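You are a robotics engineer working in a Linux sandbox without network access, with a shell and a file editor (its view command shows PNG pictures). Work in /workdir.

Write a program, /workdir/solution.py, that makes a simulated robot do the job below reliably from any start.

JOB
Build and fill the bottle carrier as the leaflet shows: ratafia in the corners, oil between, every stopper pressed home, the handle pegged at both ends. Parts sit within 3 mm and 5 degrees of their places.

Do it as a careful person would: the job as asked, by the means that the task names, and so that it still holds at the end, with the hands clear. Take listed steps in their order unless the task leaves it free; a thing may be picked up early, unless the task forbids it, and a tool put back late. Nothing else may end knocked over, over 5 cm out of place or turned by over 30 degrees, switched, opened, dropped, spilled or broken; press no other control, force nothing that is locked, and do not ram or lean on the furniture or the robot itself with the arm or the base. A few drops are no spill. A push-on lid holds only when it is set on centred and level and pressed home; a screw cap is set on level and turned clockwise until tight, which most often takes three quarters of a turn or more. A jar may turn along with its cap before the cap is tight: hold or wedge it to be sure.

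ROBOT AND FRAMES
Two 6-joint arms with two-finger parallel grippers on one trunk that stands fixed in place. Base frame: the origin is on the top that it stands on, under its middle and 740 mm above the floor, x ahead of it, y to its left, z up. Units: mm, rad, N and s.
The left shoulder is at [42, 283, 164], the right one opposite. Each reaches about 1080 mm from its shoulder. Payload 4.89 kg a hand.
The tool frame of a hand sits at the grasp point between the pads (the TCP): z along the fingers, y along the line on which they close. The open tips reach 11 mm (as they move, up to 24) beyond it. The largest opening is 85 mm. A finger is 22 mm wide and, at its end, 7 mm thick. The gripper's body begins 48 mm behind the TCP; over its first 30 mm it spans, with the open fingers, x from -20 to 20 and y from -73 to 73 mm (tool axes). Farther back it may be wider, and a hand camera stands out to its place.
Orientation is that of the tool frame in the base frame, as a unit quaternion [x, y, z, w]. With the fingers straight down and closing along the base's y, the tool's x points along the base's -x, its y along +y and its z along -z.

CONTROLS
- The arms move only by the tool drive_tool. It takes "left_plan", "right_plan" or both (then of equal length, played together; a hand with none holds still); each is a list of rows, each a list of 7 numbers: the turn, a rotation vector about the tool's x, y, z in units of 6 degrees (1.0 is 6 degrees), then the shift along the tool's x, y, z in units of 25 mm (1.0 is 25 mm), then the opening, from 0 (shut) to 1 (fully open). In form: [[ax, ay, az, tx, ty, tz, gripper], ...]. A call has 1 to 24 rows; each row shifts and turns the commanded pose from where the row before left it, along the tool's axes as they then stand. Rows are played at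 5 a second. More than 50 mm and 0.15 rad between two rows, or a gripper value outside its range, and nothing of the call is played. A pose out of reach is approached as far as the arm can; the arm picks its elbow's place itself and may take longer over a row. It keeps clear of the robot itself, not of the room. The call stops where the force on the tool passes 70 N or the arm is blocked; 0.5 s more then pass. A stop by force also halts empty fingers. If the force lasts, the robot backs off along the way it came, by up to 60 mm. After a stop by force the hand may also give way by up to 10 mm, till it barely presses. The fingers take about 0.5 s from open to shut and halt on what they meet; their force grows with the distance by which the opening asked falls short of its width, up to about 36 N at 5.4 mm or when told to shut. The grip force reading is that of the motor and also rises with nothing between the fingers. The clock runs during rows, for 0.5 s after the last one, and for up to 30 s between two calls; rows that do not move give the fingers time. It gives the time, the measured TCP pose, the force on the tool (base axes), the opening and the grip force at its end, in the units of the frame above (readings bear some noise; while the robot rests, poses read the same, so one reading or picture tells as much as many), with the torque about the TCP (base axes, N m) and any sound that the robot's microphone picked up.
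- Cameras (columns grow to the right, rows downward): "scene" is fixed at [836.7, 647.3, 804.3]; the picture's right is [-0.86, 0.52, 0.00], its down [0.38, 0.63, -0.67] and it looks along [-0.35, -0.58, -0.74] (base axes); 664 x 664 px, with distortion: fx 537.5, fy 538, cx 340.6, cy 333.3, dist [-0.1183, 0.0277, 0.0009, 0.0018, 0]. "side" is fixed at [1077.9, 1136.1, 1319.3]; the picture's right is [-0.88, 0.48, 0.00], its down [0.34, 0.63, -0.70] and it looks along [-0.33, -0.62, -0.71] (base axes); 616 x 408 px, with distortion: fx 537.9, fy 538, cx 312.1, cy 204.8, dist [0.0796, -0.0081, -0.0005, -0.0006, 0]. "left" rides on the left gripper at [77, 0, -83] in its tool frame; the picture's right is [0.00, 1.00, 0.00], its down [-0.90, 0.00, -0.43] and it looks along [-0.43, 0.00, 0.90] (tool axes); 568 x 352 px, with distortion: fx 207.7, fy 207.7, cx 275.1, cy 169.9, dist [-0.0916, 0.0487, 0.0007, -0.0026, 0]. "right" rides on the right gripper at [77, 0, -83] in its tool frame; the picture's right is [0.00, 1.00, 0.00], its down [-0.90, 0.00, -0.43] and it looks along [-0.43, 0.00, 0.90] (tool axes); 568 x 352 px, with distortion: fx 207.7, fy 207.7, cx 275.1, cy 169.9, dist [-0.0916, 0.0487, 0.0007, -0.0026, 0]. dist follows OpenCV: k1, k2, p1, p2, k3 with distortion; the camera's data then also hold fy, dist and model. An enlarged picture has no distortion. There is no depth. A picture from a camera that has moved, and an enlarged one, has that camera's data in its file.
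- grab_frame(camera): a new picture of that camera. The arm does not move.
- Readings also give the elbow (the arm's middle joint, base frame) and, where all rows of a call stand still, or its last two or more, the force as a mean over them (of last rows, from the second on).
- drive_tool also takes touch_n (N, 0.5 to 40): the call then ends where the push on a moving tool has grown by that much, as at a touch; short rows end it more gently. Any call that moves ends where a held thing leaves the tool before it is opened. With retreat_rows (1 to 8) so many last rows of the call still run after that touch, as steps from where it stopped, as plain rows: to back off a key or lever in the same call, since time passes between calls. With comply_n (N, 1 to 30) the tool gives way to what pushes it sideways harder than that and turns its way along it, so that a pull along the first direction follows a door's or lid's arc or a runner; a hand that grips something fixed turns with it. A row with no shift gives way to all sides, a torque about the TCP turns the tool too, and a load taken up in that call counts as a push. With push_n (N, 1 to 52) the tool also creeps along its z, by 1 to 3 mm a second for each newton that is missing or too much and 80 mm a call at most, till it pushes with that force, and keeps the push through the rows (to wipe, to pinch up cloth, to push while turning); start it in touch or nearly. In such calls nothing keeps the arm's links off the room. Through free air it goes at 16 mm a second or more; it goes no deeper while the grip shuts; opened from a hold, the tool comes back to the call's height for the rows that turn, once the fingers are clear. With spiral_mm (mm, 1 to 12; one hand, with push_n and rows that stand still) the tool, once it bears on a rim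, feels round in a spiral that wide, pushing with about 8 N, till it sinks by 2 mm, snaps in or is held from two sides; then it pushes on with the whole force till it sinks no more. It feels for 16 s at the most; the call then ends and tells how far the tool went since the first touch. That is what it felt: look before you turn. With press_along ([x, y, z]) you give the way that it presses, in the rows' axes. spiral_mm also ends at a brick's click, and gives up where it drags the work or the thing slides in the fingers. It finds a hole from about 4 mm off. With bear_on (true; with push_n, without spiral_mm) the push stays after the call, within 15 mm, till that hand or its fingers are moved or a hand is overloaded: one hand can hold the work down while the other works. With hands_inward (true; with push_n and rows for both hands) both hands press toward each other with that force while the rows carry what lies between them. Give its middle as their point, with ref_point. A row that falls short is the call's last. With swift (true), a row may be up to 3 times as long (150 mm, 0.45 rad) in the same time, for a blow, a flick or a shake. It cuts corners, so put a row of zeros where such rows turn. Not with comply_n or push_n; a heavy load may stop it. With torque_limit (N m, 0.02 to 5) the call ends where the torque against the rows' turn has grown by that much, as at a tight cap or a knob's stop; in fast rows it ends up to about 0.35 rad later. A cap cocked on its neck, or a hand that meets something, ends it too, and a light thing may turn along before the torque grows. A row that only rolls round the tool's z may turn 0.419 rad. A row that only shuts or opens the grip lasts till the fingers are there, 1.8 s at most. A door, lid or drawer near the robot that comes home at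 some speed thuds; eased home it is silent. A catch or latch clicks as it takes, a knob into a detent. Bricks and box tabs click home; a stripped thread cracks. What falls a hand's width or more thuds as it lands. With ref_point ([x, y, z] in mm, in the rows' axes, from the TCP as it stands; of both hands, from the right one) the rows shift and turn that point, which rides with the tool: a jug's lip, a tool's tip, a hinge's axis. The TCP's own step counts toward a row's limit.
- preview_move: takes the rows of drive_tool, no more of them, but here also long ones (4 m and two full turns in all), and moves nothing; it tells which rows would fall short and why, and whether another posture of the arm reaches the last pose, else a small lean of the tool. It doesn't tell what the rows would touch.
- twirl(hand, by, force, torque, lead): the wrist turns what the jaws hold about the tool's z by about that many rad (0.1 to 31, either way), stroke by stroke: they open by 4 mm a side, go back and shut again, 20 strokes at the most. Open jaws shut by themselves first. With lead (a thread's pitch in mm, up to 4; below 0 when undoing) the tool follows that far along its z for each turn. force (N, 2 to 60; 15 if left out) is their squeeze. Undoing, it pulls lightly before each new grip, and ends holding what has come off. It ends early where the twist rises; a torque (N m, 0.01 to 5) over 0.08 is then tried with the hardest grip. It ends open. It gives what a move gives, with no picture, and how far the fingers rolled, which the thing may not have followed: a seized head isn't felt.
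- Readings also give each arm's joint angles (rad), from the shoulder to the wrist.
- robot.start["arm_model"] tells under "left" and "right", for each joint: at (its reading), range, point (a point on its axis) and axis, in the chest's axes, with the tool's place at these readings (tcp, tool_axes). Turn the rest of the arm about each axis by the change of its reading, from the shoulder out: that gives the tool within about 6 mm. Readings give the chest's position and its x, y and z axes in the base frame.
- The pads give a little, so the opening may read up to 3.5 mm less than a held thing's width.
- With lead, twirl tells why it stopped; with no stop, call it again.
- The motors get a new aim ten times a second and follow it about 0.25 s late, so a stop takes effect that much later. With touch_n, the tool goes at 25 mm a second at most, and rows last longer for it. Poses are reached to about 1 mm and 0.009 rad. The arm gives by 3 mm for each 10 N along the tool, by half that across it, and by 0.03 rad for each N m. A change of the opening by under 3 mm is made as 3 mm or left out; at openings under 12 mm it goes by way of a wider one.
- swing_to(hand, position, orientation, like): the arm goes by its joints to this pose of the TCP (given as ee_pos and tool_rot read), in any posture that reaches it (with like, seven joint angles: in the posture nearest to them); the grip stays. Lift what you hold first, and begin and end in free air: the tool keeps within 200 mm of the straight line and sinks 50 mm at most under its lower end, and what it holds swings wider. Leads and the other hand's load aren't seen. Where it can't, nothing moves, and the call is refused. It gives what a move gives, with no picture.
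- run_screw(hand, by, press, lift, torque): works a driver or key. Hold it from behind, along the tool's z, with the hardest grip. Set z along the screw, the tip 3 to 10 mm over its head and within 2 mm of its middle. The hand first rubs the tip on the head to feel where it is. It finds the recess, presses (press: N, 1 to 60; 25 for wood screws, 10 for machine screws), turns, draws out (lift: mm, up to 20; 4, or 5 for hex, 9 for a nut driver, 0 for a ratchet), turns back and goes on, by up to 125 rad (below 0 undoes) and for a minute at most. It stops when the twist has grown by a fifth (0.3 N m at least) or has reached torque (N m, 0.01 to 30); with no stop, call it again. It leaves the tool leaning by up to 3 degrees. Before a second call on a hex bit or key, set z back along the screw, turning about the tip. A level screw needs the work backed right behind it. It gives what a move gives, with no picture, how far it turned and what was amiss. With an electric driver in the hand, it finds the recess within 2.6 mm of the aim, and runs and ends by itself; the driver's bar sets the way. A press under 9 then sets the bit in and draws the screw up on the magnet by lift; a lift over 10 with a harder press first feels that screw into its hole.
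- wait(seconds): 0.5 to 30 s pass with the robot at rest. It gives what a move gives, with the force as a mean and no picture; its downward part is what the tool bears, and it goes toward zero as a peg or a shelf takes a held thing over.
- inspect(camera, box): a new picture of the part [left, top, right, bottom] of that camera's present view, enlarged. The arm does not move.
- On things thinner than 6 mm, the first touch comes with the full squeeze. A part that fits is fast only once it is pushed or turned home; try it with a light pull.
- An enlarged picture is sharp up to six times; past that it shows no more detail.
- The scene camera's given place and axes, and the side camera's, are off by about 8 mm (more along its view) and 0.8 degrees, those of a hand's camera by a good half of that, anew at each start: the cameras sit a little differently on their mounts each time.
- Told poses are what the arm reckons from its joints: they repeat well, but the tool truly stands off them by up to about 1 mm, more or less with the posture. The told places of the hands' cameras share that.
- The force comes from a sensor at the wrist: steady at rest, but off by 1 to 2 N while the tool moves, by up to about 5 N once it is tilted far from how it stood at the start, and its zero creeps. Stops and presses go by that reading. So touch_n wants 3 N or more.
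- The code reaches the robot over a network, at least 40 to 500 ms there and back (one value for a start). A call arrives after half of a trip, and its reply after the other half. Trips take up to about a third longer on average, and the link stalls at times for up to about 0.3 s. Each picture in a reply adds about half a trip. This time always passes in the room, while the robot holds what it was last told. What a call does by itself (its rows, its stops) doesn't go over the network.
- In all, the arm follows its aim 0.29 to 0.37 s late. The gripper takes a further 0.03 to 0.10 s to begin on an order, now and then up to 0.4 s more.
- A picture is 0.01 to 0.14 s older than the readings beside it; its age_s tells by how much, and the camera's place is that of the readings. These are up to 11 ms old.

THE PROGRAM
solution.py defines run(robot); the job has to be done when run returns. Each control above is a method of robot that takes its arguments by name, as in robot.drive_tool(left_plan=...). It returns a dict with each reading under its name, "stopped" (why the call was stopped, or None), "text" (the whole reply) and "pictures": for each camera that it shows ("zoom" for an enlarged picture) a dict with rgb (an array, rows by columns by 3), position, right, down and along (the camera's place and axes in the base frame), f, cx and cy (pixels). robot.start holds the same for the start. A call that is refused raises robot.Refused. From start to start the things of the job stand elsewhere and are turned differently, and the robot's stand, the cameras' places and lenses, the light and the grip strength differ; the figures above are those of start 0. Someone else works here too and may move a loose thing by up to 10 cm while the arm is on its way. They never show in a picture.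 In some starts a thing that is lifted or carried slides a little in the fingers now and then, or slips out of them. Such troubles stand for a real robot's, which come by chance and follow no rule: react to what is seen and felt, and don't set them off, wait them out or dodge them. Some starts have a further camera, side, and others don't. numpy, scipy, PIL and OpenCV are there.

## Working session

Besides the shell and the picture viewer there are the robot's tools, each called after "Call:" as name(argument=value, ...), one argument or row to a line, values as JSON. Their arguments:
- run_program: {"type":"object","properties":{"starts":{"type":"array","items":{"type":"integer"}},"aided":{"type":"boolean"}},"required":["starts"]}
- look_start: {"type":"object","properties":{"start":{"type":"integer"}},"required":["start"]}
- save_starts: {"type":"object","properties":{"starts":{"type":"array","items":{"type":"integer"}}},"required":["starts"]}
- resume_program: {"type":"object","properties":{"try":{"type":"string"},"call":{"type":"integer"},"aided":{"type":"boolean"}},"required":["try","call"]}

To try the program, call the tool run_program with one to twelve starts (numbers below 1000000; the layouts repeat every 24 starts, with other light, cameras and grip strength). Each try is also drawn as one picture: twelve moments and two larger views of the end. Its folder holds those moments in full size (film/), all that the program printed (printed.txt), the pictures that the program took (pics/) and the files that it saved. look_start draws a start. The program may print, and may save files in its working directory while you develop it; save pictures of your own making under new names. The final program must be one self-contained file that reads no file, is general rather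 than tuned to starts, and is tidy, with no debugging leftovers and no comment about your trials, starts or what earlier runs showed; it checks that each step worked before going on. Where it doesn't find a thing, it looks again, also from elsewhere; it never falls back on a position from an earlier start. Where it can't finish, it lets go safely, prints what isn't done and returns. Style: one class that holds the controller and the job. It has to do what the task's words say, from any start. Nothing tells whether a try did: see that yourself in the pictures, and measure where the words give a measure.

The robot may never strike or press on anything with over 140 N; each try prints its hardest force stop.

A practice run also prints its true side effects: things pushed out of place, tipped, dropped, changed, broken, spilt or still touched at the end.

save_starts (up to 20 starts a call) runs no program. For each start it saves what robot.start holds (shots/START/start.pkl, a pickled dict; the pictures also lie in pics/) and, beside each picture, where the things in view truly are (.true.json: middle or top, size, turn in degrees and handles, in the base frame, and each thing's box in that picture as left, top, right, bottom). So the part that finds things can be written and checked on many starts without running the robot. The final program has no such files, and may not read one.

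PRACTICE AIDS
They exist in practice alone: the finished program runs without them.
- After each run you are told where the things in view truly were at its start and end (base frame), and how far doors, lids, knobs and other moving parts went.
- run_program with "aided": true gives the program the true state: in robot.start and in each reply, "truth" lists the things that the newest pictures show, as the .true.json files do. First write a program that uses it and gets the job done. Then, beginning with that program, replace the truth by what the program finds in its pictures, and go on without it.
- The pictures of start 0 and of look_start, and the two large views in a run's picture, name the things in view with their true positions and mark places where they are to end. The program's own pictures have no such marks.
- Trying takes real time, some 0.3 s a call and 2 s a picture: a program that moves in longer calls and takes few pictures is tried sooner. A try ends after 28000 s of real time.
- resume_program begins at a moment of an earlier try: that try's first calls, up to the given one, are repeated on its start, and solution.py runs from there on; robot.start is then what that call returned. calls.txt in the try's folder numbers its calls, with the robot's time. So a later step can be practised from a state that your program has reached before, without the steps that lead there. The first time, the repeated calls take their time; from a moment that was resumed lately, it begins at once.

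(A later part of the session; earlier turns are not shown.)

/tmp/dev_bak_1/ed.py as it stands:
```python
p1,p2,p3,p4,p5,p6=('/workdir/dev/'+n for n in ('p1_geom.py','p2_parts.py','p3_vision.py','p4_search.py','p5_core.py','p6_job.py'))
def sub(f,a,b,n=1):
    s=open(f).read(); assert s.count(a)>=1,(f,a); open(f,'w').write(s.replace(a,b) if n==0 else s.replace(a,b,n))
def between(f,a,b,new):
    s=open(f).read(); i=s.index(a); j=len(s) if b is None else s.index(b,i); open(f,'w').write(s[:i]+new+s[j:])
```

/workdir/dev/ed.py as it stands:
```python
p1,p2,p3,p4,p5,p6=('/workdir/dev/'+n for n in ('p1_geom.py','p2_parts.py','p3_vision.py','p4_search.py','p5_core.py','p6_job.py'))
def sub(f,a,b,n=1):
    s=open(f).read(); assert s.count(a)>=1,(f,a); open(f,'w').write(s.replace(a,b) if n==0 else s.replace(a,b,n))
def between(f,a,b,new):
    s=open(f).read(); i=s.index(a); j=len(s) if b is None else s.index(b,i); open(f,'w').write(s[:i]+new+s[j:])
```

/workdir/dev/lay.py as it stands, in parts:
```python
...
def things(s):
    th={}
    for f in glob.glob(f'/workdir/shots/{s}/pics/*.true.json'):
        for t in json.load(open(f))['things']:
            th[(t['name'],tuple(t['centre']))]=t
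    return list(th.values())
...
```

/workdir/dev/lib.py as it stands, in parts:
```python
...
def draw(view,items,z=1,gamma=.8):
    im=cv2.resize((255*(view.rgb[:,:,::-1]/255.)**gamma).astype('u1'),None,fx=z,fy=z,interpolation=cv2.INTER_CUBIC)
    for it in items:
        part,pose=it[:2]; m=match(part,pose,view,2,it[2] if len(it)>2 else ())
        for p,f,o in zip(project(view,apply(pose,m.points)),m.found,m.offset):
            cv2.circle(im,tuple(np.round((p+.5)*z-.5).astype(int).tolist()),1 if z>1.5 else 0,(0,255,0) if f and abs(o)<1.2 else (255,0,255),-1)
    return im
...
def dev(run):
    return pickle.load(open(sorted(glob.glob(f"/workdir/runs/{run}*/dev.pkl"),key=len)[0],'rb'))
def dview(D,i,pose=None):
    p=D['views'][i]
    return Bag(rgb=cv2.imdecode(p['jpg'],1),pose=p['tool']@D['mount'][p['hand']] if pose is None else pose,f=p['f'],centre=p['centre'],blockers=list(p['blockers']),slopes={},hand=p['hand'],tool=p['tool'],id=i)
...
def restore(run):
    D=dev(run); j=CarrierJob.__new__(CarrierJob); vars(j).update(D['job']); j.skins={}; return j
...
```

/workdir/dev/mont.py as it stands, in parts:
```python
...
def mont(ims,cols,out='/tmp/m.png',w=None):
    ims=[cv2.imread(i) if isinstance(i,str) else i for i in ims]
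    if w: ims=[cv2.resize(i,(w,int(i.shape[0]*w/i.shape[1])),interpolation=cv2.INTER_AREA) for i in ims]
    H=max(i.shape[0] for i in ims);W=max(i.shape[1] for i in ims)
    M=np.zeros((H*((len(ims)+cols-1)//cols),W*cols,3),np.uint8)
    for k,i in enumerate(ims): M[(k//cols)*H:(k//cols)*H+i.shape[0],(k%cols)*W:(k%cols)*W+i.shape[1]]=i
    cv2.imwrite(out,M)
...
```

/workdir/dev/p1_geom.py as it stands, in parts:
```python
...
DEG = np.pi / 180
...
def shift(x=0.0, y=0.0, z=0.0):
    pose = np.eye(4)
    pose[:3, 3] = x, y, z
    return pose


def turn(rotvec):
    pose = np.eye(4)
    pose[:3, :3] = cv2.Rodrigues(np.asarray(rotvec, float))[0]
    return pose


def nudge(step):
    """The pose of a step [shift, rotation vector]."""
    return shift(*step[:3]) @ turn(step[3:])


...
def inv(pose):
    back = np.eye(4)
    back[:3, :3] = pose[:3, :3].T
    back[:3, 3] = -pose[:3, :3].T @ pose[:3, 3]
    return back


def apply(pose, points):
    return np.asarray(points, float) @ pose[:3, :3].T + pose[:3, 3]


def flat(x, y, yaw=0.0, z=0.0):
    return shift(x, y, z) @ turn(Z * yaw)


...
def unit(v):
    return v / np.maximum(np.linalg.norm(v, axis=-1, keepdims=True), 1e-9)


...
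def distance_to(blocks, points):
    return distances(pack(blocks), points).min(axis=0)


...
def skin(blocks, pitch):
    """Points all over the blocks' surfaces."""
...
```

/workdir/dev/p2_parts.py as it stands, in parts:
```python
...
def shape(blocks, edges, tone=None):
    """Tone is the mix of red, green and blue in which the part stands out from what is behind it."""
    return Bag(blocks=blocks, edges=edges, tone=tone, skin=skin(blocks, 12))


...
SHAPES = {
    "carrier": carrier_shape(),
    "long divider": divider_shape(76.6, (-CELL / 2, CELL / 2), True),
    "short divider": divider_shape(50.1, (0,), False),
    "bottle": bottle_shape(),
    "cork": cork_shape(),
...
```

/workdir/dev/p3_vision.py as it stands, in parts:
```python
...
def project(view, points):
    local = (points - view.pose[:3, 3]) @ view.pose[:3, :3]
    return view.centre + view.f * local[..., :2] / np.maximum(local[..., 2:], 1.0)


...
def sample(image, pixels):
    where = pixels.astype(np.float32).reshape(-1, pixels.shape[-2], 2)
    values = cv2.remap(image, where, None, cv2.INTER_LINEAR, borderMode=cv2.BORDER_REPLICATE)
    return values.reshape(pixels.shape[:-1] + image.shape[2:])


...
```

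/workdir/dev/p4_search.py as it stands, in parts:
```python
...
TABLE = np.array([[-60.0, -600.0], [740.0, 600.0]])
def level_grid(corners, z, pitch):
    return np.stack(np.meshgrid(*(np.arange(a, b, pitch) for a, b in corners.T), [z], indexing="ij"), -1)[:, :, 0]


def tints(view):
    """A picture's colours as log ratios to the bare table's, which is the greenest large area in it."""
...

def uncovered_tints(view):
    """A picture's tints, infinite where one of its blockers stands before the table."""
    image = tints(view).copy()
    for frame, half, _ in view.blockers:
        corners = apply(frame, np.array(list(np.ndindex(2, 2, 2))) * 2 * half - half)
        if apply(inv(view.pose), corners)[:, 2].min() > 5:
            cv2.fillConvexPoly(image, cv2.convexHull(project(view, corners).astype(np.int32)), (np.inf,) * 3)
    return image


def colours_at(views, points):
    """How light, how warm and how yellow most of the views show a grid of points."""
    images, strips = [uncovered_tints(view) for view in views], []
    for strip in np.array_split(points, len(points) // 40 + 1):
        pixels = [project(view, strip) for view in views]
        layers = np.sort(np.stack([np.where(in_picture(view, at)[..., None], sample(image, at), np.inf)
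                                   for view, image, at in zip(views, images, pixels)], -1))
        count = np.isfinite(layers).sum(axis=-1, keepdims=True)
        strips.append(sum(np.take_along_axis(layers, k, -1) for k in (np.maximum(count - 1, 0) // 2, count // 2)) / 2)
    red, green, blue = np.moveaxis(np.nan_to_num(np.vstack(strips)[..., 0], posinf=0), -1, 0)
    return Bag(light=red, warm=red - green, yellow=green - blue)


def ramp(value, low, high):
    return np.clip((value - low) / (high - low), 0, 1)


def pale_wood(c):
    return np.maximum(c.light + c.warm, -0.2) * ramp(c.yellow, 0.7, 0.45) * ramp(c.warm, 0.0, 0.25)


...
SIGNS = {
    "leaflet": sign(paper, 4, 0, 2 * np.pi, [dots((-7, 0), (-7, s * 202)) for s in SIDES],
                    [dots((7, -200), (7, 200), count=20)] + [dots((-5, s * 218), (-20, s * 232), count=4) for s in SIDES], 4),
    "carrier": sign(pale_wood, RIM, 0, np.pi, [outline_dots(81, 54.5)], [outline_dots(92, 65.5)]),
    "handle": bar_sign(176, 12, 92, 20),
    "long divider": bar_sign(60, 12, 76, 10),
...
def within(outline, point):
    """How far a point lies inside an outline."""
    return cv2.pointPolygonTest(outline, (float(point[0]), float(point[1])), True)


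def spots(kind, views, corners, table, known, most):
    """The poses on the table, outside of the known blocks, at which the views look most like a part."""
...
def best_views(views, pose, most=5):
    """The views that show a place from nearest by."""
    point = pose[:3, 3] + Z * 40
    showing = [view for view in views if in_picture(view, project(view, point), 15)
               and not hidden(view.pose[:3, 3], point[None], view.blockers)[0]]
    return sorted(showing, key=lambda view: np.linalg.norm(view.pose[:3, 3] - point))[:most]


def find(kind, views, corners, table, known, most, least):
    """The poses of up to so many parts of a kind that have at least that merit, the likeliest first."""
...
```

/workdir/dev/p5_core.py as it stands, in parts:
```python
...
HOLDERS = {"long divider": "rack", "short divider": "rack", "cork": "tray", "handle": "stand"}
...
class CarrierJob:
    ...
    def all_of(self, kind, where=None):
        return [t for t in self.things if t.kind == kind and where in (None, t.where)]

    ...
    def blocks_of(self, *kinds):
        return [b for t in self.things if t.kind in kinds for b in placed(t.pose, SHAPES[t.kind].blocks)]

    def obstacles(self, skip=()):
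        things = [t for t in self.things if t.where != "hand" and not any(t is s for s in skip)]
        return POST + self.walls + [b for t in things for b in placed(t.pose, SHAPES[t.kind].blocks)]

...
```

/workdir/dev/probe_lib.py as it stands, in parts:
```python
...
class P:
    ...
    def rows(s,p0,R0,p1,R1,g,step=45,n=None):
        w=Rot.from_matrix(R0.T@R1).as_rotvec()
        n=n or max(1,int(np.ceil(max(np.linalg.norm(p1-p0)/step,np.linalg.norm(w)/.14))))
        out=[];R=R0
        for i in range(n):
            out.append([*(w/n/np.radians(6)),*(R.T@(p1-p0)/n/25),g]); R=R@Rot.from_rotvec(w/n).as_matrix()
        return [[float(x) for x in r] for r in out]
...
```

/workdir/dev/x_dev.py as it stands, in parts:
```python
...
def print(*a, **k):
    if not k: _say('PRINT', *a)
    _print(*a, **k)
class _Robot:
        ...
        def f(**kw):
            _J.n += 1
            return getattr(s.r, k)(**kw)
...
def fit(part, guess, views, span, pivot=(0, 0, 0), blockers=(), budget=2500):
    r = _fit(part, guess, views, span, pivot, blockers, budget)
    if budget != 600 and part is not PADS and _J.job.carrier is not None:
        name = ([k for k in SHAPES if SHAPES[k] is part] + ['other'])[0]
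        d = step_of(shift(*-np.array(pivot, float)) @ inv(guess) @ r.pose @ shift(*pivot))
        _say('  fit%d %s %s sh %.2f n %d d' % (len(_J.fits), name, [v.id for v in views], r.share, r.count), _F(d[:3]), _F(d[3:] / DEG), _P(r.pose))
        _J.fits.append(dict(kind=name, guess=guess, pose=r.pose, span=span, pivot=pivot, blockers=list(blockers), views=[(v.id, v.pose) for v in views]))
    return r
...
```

View /tmp/m.png

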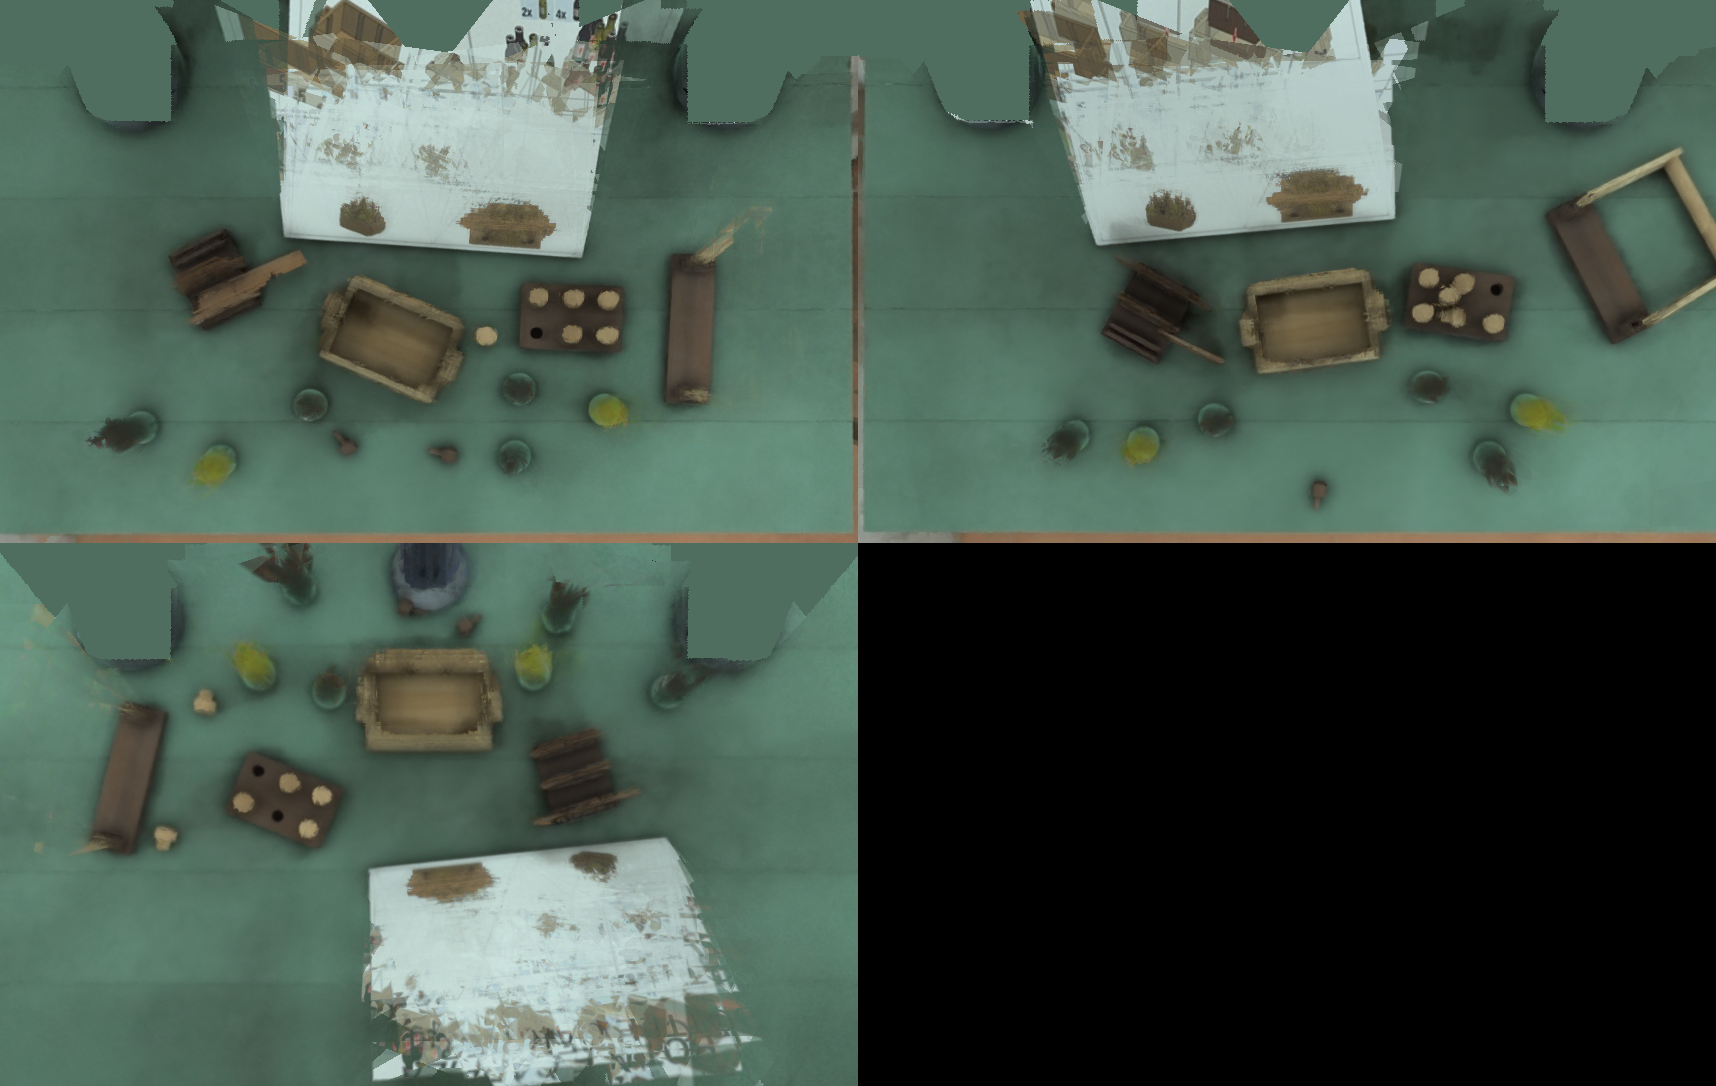

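```bash
cd /workdir; cat > /tmp/c2.py <<'E'
exec(open('/workdir/dev/lib.py').read())
cv2.setNumThreads(1)
def one(s):
    run=f'038_start{s}'; D=dev(run); ids=sorted(D['views'])[-24:]; out=[]
    V=[dview(D,i) for i in ids]; j=restore(run)
    j.things=[t for t in j.things if t.where=='fixed']
    for v in V: v.blockers+=j.blocks_of('leaflet')
    for kind,n in (("handle",1), ("long divider",1), ("short divider",2), ("cork",6), ("peg",2)):
        known=j.obstacles(skip=j.all_of(HOLDERS.get(kind))); rows=[]
        for pose,score in spots(kind,V,TABLE,j.table,known,n+3):
            seen=best_views(V,pose)
            if not seen: continue
            spin = 4 * DEG * (SIGNS[kind].period > 0) * (1 + 2 * (kind == "peg"))
            r=fit(SHAPES[kind],pose,seen,[6,6,0,0,0,spin],blockers=known,budget=600)
            m=score*(r.share*r.count/(r.count+50*r.share+1))**2
            if m>0.07:
                r2=fit(SHAPES[kind],r.pose,seen,[2,2,10,0,0,0],blockers=known,budget=600)
                rows.append('%.2f(%.2f/%.2f %d,%d dz%.1f %.2f)'%(m,score,r.share,*r.pose[:2,3],(r2.pose-r.pose)[2,3],r2.share))
                if m>.2: j.things.append(Bag(kind=kind,pose=r.pose,where='table'))
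        out.append(f'{s} {kind}: '+' '.join(rows))
    return '\n'.join(out)
import multiprocessing as mp
with mp.Pool(2) as p: print('\n'.join(p.map(one,(4,13,87),1)))
E
export OMP_NUM_THREADS=1 OPENBLAS_NUM_THREADS=1; python3 /tmp/c2.py
```

```text
4 handle: 0.75(0.90/0.94 419,364 dz-0.0 0.94)
4 long divider: 0.13(0.43/0.57 376,-237 dz-3.2 0.56)
4 short divider: 0.24(0.53/0.71 396,-278 dz-2.3 0.72) 0.34(0.51/0.85 350,-299 dz-0.7 0.85) 0.20(0.45/0.69 360,-209 dz-1.5 0.68) 0.12(0.39/0.57 375,-234 dz0.7 0.59)
4 cork: 0.67(1.08/0.86 430,80 dz-4.4 0.89) 0.57(1.02/0.81 383,247 dz2.4 0.84) 0.59(1.00/0.83 430,245 dz2.3 0.84) 0.53(0.99/0.79 380,200 dz2.6 0.82) 0.56(0.99/0.82 428,197 dz2.3 0.83) 0.55(0.95/0.83 377,152 dz3.5 0.85)
4 peg: 0.50(0.86/0.83 595,27 dz-0.4 0.83) 0.55(0.79/0.90 586,-112 dz-0.7 0.90) 0.11(0.58/0.46 324,-207 dz4.3 0.51) 0.08(0.43/0.46 338,-228 dz-1.3 0.45)
13 handle: 
13 long divider: 0.53(0.74/0.87 357,-172 dz-2.1 0.87) 0.18(0.73/0.52 231,449 dz-3.4 0.51) 0.18(0.60/0.56 384,539 dz-0.9 0.57)
13 short divider: 0.54(0.84/0.84 445,-132 dz-5.6 0.86) 0.64(0.74/0.98 397,-193 dz-1.2 0.98) 0.18(0.72/0.52 219,468 dz1.4 0.52) 0.19(0.71/0.54 391,529 dz1.4 0.57) 0.10(0.64/0.42 378,545 dz0.8 0.43)
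13 cork: 0.50(1.01/0.77 399,188 dz3.1 0.81) 0.50(1.00/0.77 352,196 dz2.2 0.78) 0.48(0.93/0.78 413,284 dz2.0 0.83) 0.26(0.79/0.63 376,223 dz6.8 0.68) 0.21(0.67/0.61 406,236 dz3.0 0.62) 0.31(0.54/0.82 358,244 dz1.6 0.82) 0.10(0.51/0.47 279,565 dz-1.3 0.48) 0.08(0.51/0.42 241,545 dz-1.7 0.40)
13 peg: 0.50(0.79/0.85 643,44 dz-2.2 0.90) 0.12(0.50/0.54 498,210 dz-1.8 0.54) 0.11(0.50/0.52 195,523 dz0.2 0.51) 0.10(0.43/0.51 395,542 dz-0.4 0.52) 0.08(0.43/0.47 248,567 dz0.7 0.47)
87 handle: 0.88(1.04/0.94 288,-421 dz0.4 0.94)
87 long divider: 0.43(0.73/0.79 329,217 dz0.4 0.79)
87 short divider: 0.48(0.82/0.80 286,203 dz3.2 0.80) 0.48(0.73/0.85 243,190 dz1.2 0.85)
87 cork: 0.41(1.06/0.68 315,-148 dz4.7 0.73) 0.38(0.92/0.70 359,-166 dz3.8 0.76) 0.43(0.90/0.76 297,-192 dz5.2 0.78) 0.18(0.88/0.49 369,-365 dz-10.2 0.60) 0.37(0.87/0.71 323,-256 dz7.0 0.77) 0.15(0.77/0.48 185,-307 dz-0.1 0.49)
87 peg: 0.46(0.71/0.86 77,49 dz-1.8 0.88) 0.27(0.61/0.72 49,-33 dz-0.5 0.72) 0.09(0.55/0.44 176,-312 dz-2.7 0.46) 0.08(0.54/0.42 378,-371 dz-1.8 0.42)
```

```bash
cd /workdir; cat > /tmp/c3.py <<'E'
exec(open('/workdir/dev/lib.py').read())
ims=[]
for run,P in (('038_start4',(355,-246)),('038_start13',(405,229)),('038_start87',(300,-300)),('036_start72',(412,-300))):
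    D=dev(run); ids=[i for i in sorted(D['views']) if D['views'][i]['f']<400][-24:]
    V=best_views([dview(D,i) for i in ids],flat(*P),2)
    for v in V:
        t=tints(v); c=Bag(light=t[...,0],warm=t[...,0]-t[...,1],yellow=t[...,1]-t[...,2])
        x,y=project(v,np.array([[*P,30.]]))[0].astype(int); x=np.clip(x,90,478); y=np.clip(y,90,261)
        cut=lambda a:cv2.resize(a[y-90:y+90,x-90:x+90],None,fx=1.5,fy=1.5)
        g=lambda a:np.dstack([np.clip(a*255,0,255).astype('u1')]*3)
        ims+=[cut(v.rgb[...,::-1]),cut(g(pale_wood(c)/0.8)),cut(g(c.warm/0.8))]
mont(ims,6)
E
python3 /tmp/c3.py
```

```text
(no output)
```

View /tmp/m.png

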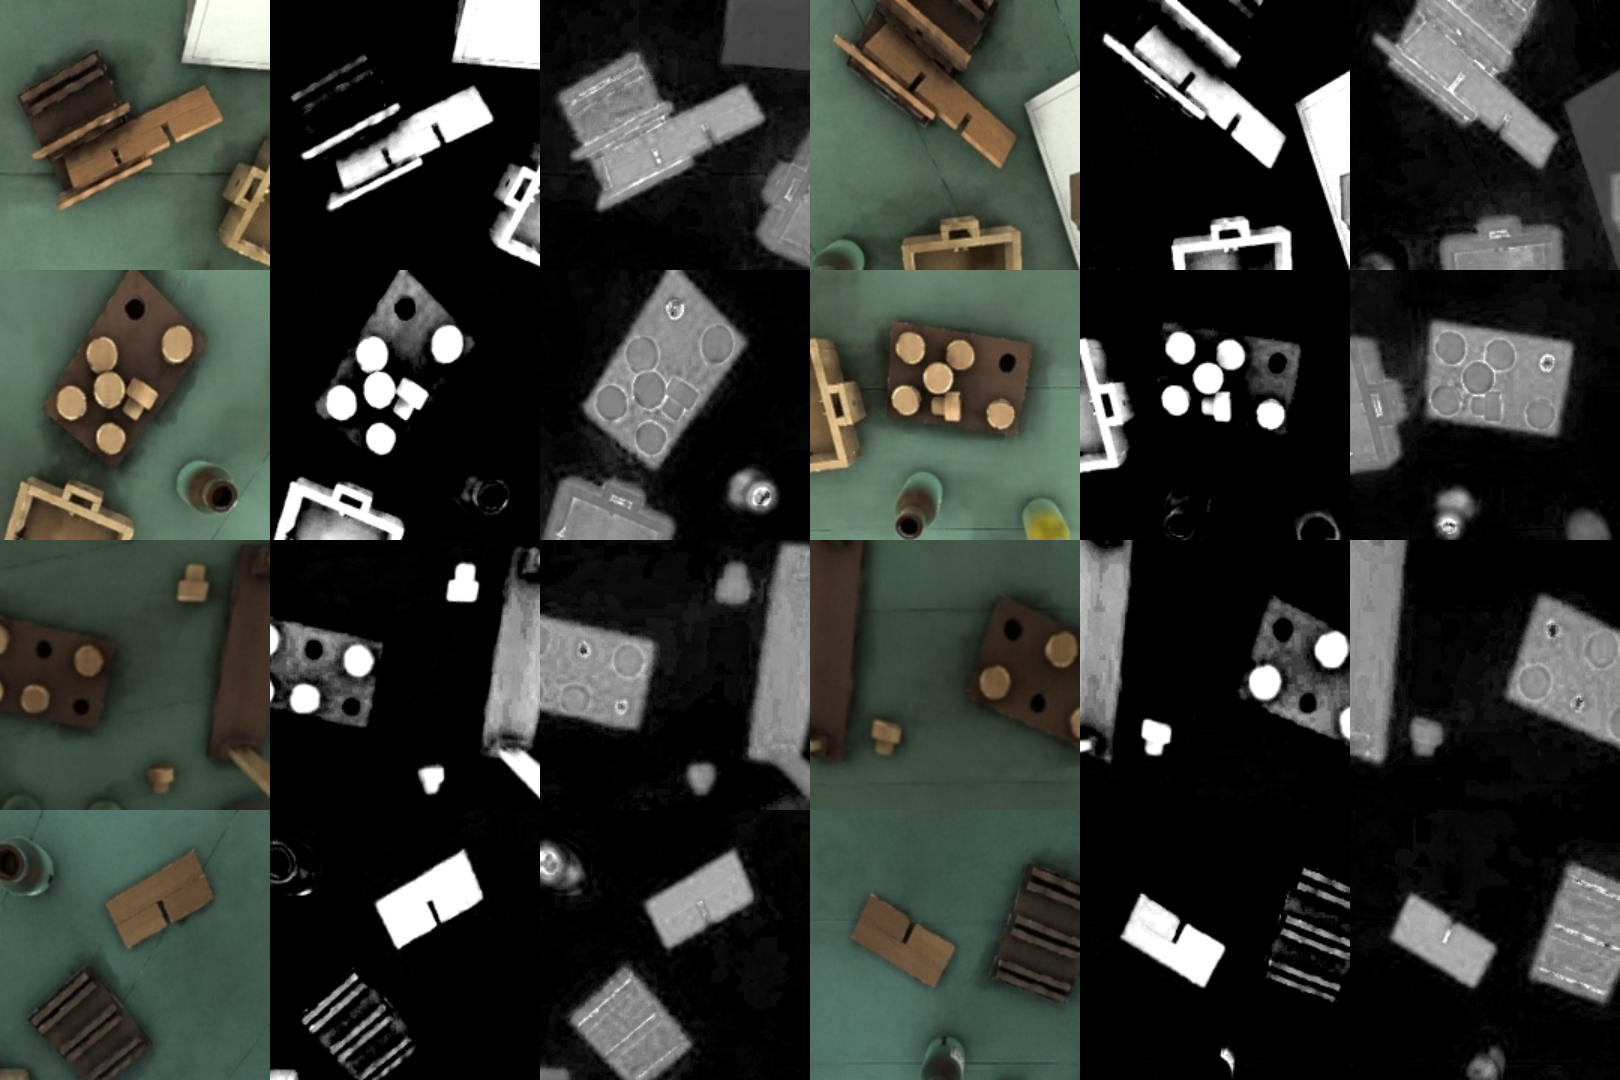

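```bash
cd /workdir; python3 - <<'E'
exec(open('/workdir/dev/ed.py').read())
between(p4,'def uncovered_tints(view):','def colours_at(','''def uncovered_tints(view, blocks=()):
    """A picture's tints, infinite where its blockers or the blocks stand."""
    image = tints(view).copy()
    for block in view.blockers + list(blocks):
        corners = skin([block], 15 if block[2] else np.inf)
        if apply(inv(view.pose), corners)[:, 2].min() > 5:
            cv2.fillConvexPoly(image, cv2.convexHull(project(view, corners).astype(np.int32)), (np.inf,) * 3)
    return image


def colours_of(tint):
    """How light, how warm and how yellow tints are; those that are not known count as the table's."""
    red, green, blue = np.moveaxis(np.nan_to_num(tint, posinf=0), -1, 0)
    return Bag(light=red, warm=red - green, yellow=green - blue)


''')
sub(p4,'"""How light, how warm and how yellow most of the views show a grid of points."""','"""The colours in which most of the views show a grid of points."""',1)
sub(p4,'''    red, green, blue = np.moveaxis(np.nan_to_num(np.vstack(strips)[..., 0], posinf=0), -1, 0)
    return Bag(light=red, warm=red - green, yellow=green - blue)
''','''    return colours_of(np.vstack(strips)[..., 0])
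''',1)
s=open(p4).read()
s+='''# ---------------------------------------------------------------- searching for a part that has fallen

def evidence(kind, view, known):
    """A picture that is 1 where a part's colour shows, -1 on the bare table and 0 where known blocks stand."""
    tint = uncovered_tints(view, known)
    colours = colours_of(tint)
    value = 1.15 * ramp(SIGNS[kind].colour(colours), 0.45, 0.7) - 0.85 * ramp(colours.warm, 0.25, 0.12) - 0.15
    return np.pad(np.where(np.isfinite(tint[..., 0]), value, 0)[1:-1, 1:-1], 1).astype(np.float32)


def clouds(kind, views, table, known):
    """Sets of points above the table that the views agree to show in a part's colour, the largest first."""
    grid = np.array([level_grid(TABLE, z, 5) for z in np.arange(4, SHAPES[kind].skin[:, 2].max() + 35, 8)])
    votes, voters = np.zeros((2,) + grid.shape[:-1])
    for view in views:
        vote = sample(evidence(kind, view, known), project(view, grid))
        votes, voters = votes + vote, voters + abs(vote)
    labels, _ = ndimage.label((votes > 2.5) & (votes > 0.7 * voters), np.ones((3, 3, 3)))
    found = [grid[cells] for cells in ndimage.value_indices(labels, ignore_value=0).values()]
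    found = [cloud for cloud in found if len(cloud) > 5 and within(table, cloud.mean(axis=0)) > 0]
    return sorted(found, key=len, reverse=True)


def surface(part, count, dice):
    """Points spread evenly over a part's surface, and their normals."""
    points = dice.uniform(part.skin.min(axis=0), part.skin.max(axis=0), (100 * count, 3))
    points = points[abs(distance_to(part.blocks, points) + 0.5) < 0.5][:count]
    slopes = [distance_to(part.blocks, points + step) - distance_to(part.blocks, points - step) for step in np.eye(3) / 10]
    return points, unit(np.stack(slopes, -1))


def trace(kind, views, known, cloud):
    """The pose, anyhow about the cloud, in which a part fills its colour's patch in the views; as fit gives it."""
    part, dice = SHAPES[kind], np.random.default_rng(0)
    points, normals = surface(part, 150, dice)
    middle, size = points.mean(axis=0), np.linalg.norm(points.std(axis=0))
    images = [evidence(kind, view, known) for view in views]

    def filling(turns, places, blur):
        at = (points - middle) @ turns.transpose(0, 2, 1) + places[:, None]
        score = np.minimum(at[..., 2].min(axis=1) + 2, 0) / 50
        for view, image in zip(views, images):
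            smooth = cv2.GaussianBlur(image, (0, 0), blur * view.f / np.linalg.norm(view.pose[:3, 3] - cloud[0]))
            facing = abs((unit(places - view.pose[:3, 3])[:, None] @ turns)[:, 0] @ normals.T)
            score += (facing * sample(smooth, project(view, at))).mean(axis=1) / len(views)
        return score

    turns = Rotation.from_quat(dice.normal(size=(600, 4))).as_matrix()
    places = dice.choice(cloud, len(turns)) - (turns @ dice.choice(points - middle, len(turns))[..., None])[..., 0]
    for stride in np.geomspace(size / 2, 0.6, 30):
        steps = dice.normal(size=(len(turns), 8, 6)) * stride * np.linspace(0, 1, 8)[:, None]
        turns = Rotation.from_rotvec(steps[..., 3:].reshape(-1, 3) / size).as_matrix() @ turns.repeat(8, axis=0)
        places = (places[:, None] + steps[..., :3]).reshape(-1, 3)
        scores = filling(turns, places, 0.5 + stride / 3).reshape(-1, 8)
        best = (8 * np.arange(len(scores)) + scores.argmax(axis=1))[np.argsort(-scores.max(axis=1))]
        turns, places = turns[best[:len(best) * 9 // 10]], places[best[:len(best) * 9 // 10]]
    results = []
    for rotation, place in zip(turns[:3], places):
        for flip in (0 * X, X, Y, Z):
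            guess = nudge(np.r_[place, Rotation.from_matrix(rotation).as_rotvec()]) @ turn(flip * np.pi) @ shift(*-middle)
            result = fit(part, guess, views, [2.5] * 3 + [3 / size] * 3, middle, known, 800)
            result.merit = result.share * filling(result.pose[None, :3, :3], apply(result.pose, middle)[None], 0.5)[0]
            results.append(result)
    return max(results, key=lambda result: result.merit)


'''
open(p4,'w').write(s)
E
cat > /tmp/c4.py <<'E'
exec(open('/workdir/dev/lib.py').read())
cv2.setNumThreads(1)
def one(a):
    run,kinds=a; D=dev(run); ids=[i for i in sorted(D['views']) if D['views'][i]['f']<400][-24:][:12]; out=[]; ims=[]
    V=[dview(D,i) for i in ids]; j=restore(run)
    for v in V: v.blockers+=j.blocks_of('leaflet')
    j.things=[t for t in j.things if t.where!='hand']
    for kind in ('bottle','peg'):
        j.things=[t for t in j.things if t.kind!=kind]
        j.things+=[Bag(kind=kind,pose=p,where='table') for p in find(kind,V,TABLE,j.table,j.obstacles(),6 if kind=='bottle' else 2,.3)]
    for kind,n in kinds:
        known=j.obstacles(skip=j.all_of(HOLDERS.get(kind))); t=time.process_time()
        C=clouds(kind,V,j.table,known); out.append(f'{run} {kind} clouds {[(len(c),c.mean(0).round().astype(int).tolist()) for c in C[:7]]} cpu {time.process_time()-t:.1f}')
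        for c in C[:n]:
            t=time.process_time(); W=best_views(V,shift(*c.mean(0)),6); known=j.obstacles(skip=j.all_of(HOLDERS.get(kind)))
            r=trace(kind,W,known,c); mid=(SHAPES[kind].skin.min(0)+SHAPES[kind].skin.max(0))/2
            out.append('    %s tilt %.0f share %.2f merit %.2f n %d cpu %.1f'%(apply(r.pose,mid).round(1),np.arccos(r.pose[2,2])/DEG,r.share,r.merit,r.count,time.process_time()-t))
            im=draw(W[0],[(SHAPES[kind],r.pose,known)],2); x,y=(2*project(W[0],apply(r.pose,mid)[None])[0]).astype(int); x=np.clip(x,150,986); y=np.clip(y,150,552)
            im=im[y-150:y+150,x-150:x+150].copy(); cv2.putText(im,kind+' %.2f'%r.merit,(4,14),0,.5,(0,255,255)); ims.append(im)
            if r.share>.6 and r.merit>.2: j.things.append(Bag(kind=kind,pose=r.pose,where='table'))
    return '\n'.join(out),ims
import multiprocessing as mp
A=[('038_start4',[('long divider',2),('short divider',1),('cork',2)]),('038_start13',[('handle',1),('long divider',1),('short divider',1),('cork',3)]),('038_start87',[('handle',1),('cork',4)]),('036_start72',[('short divider',2)])]
with mp.Pool(2) as p: R=p.map(one,A,1)
print('\n'.join(r[0] for r in R)); mont(sum((r[1] for r in R),[]),6)
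E
export OMP_NUM_THREADS=1 OPENBLAS_NUM_THREADS=1; python3 /tmp/c4.py
```

```text
038_start4 long divider clouds [(924, [297, 581, 57]), (892, [357, -239, 38]), (136, [347, -295, 55]), (121, [430, 81, 25]), (89, [325, 380, 64]), (25, [509, 369, 75])] cpu 0.7
    [399.3 610.1  78. ] tilt 140 share 0.13 merit 0.10 n 42 cpu 1.7
    [ 356.7 -243.9   32.4] tilt 39 share 0.92 merit 0.33 n 1956 cpu 8.2
038_start4 short divider clouds [(924, [297, 581, 57]), (136, [347, -295, 55]), (121, [430, 81, 25]), (89, [325, 380, 64]), (25, [509, 369, 75])] cpu 0.6
    [360.2 582.7  95.8] tilt 116 share 0.19 merit 0.15 n 56 cpu 1.6
038_start4 cork clouds [(568, [300, 586, 45]), (205, [429, 198, 31]), (180, [430, 246, 27]), (179, [383, 248, 29]), (117, [430, 81, 24]), (39, [322, 384, 48])] cpu 0.5
    [389.  600.7  40.1] tilt 64 share 0.24 merit 0.14 n 32 cpu 1.2
    [428.  197.9  35.2] tilt 171 share 0.95 merit 0.51 n 328 cpu 4.3
038_start13 handle clouds [(51779, [692, -6, 111]), (1157, [240, 520, 33]), (378, [287, -583, 50]), (333, [389, 531, 38]), (189, [449, -124, 37]), (99, [390, -583, 36]), (47, [387, -119, 51])] cpu 0.9
    [708.   25.6  94. ] tilt 92 share 0.20 merit 0.09 n 300 cpu 5.1
038_start13 long divider clouds [(1061, [239, 529, 31]), (354, [286, -585, 47]), (276, [384, 540, 39]), (231, [446, -132, 39]), (99, [390, -583, 36]), (92, [373, -146, 56]), (41, [331, -219, 53])] cpu 0.4
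    [247.1 564.8  16.9] tilt 118 share 0.74 merit 0.21 n 584 cpu 3.1
038_start13 short divider clouds [(354, [286, -585, 47]), (276, [384, 540, 39]), (253, [223, 461, 33]), (231, [446, -132, 39]), (99, [390, -583, 36]), (92, [373, -146, 56]), (41, [331, -219, 53])] cpu 0.4
    [ 438.1 -570.9   90.7] tilt 118 share 0.47 merit 0.36 n 142 cpu 1.1
038_start13 cork clouds [(414, [392, 228, 31]), (281, [281, -589, 39]), (247, [384, 543, 35]), (245, [223, 462, 32]), (178, [450, -123, 35]), (87, [392, -586, 30]), (37, [387, -118, 46])] cpu 0.4
    [383.  225.1  40.3] tilt 130 share 0.92 merit 0.45 n 313 cpu 3.7
    [ 369.4 -594.6   77.6] tilt 63 share 0.00 merit 0.00 n 0 cpu 1.1
    [328.6 609.3  22.5] tilt 113 share 0.64 merit 0.26 n 72 cpu 2.0
038_start87 handle clouds [(17420, [701, -5, 110]), (1534, [291, -427, 137]), (168, [262, -431, 14]), (141, [372, -365, 23]), (122, [186, -311, 18]), (114, [312, 272, 39]), (41, [347, 158, 51])] cpu 0.9
    [677.  -11.9 113.3] tilt 71 share 0.42 merit 0.22 n 251 cpu 2.2
038_start87 cork clouds [(2961, [727, -2, 45]), (230, [297, -193, 30]), (193, [323, -255, 28]), (150, [372, -365, 25]), (133, [187, -311, 20]), (111, [265, -436, 13]), (100, [312, 273, 35])] cpu 0.3
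    [738.  -71.6  34.2] tilt 177 share 0.36 merit 0.13 n 61 cpu 2.8
    [ 298.7 -191.4   31.8] tilt 148 share 0.84 merit 0.47 n 280 cpu 3.1
    [ 323.1 -254.2   33.3] tilt 166 share 0.88 merit 0.49 n 292 cpu 3.3
    [ 375.7 -368.2   17.3] tilt 130 share 0.73 merit 0.38 n 205 cpu 2.6
036_start72 short divider clouds [(25380, [674, -156, 50]), (1253, [416, -342, 33])] cpu 0.8
    [ 728.6 -101.5   16. ] tilt 133 share 0.35 merit 0.26 n 487 cpu 6.6
    [ 411.3 -346.9    2.5] tilt 93 share 0.98 merit 0.70 n 1480 cpu 5.5
```

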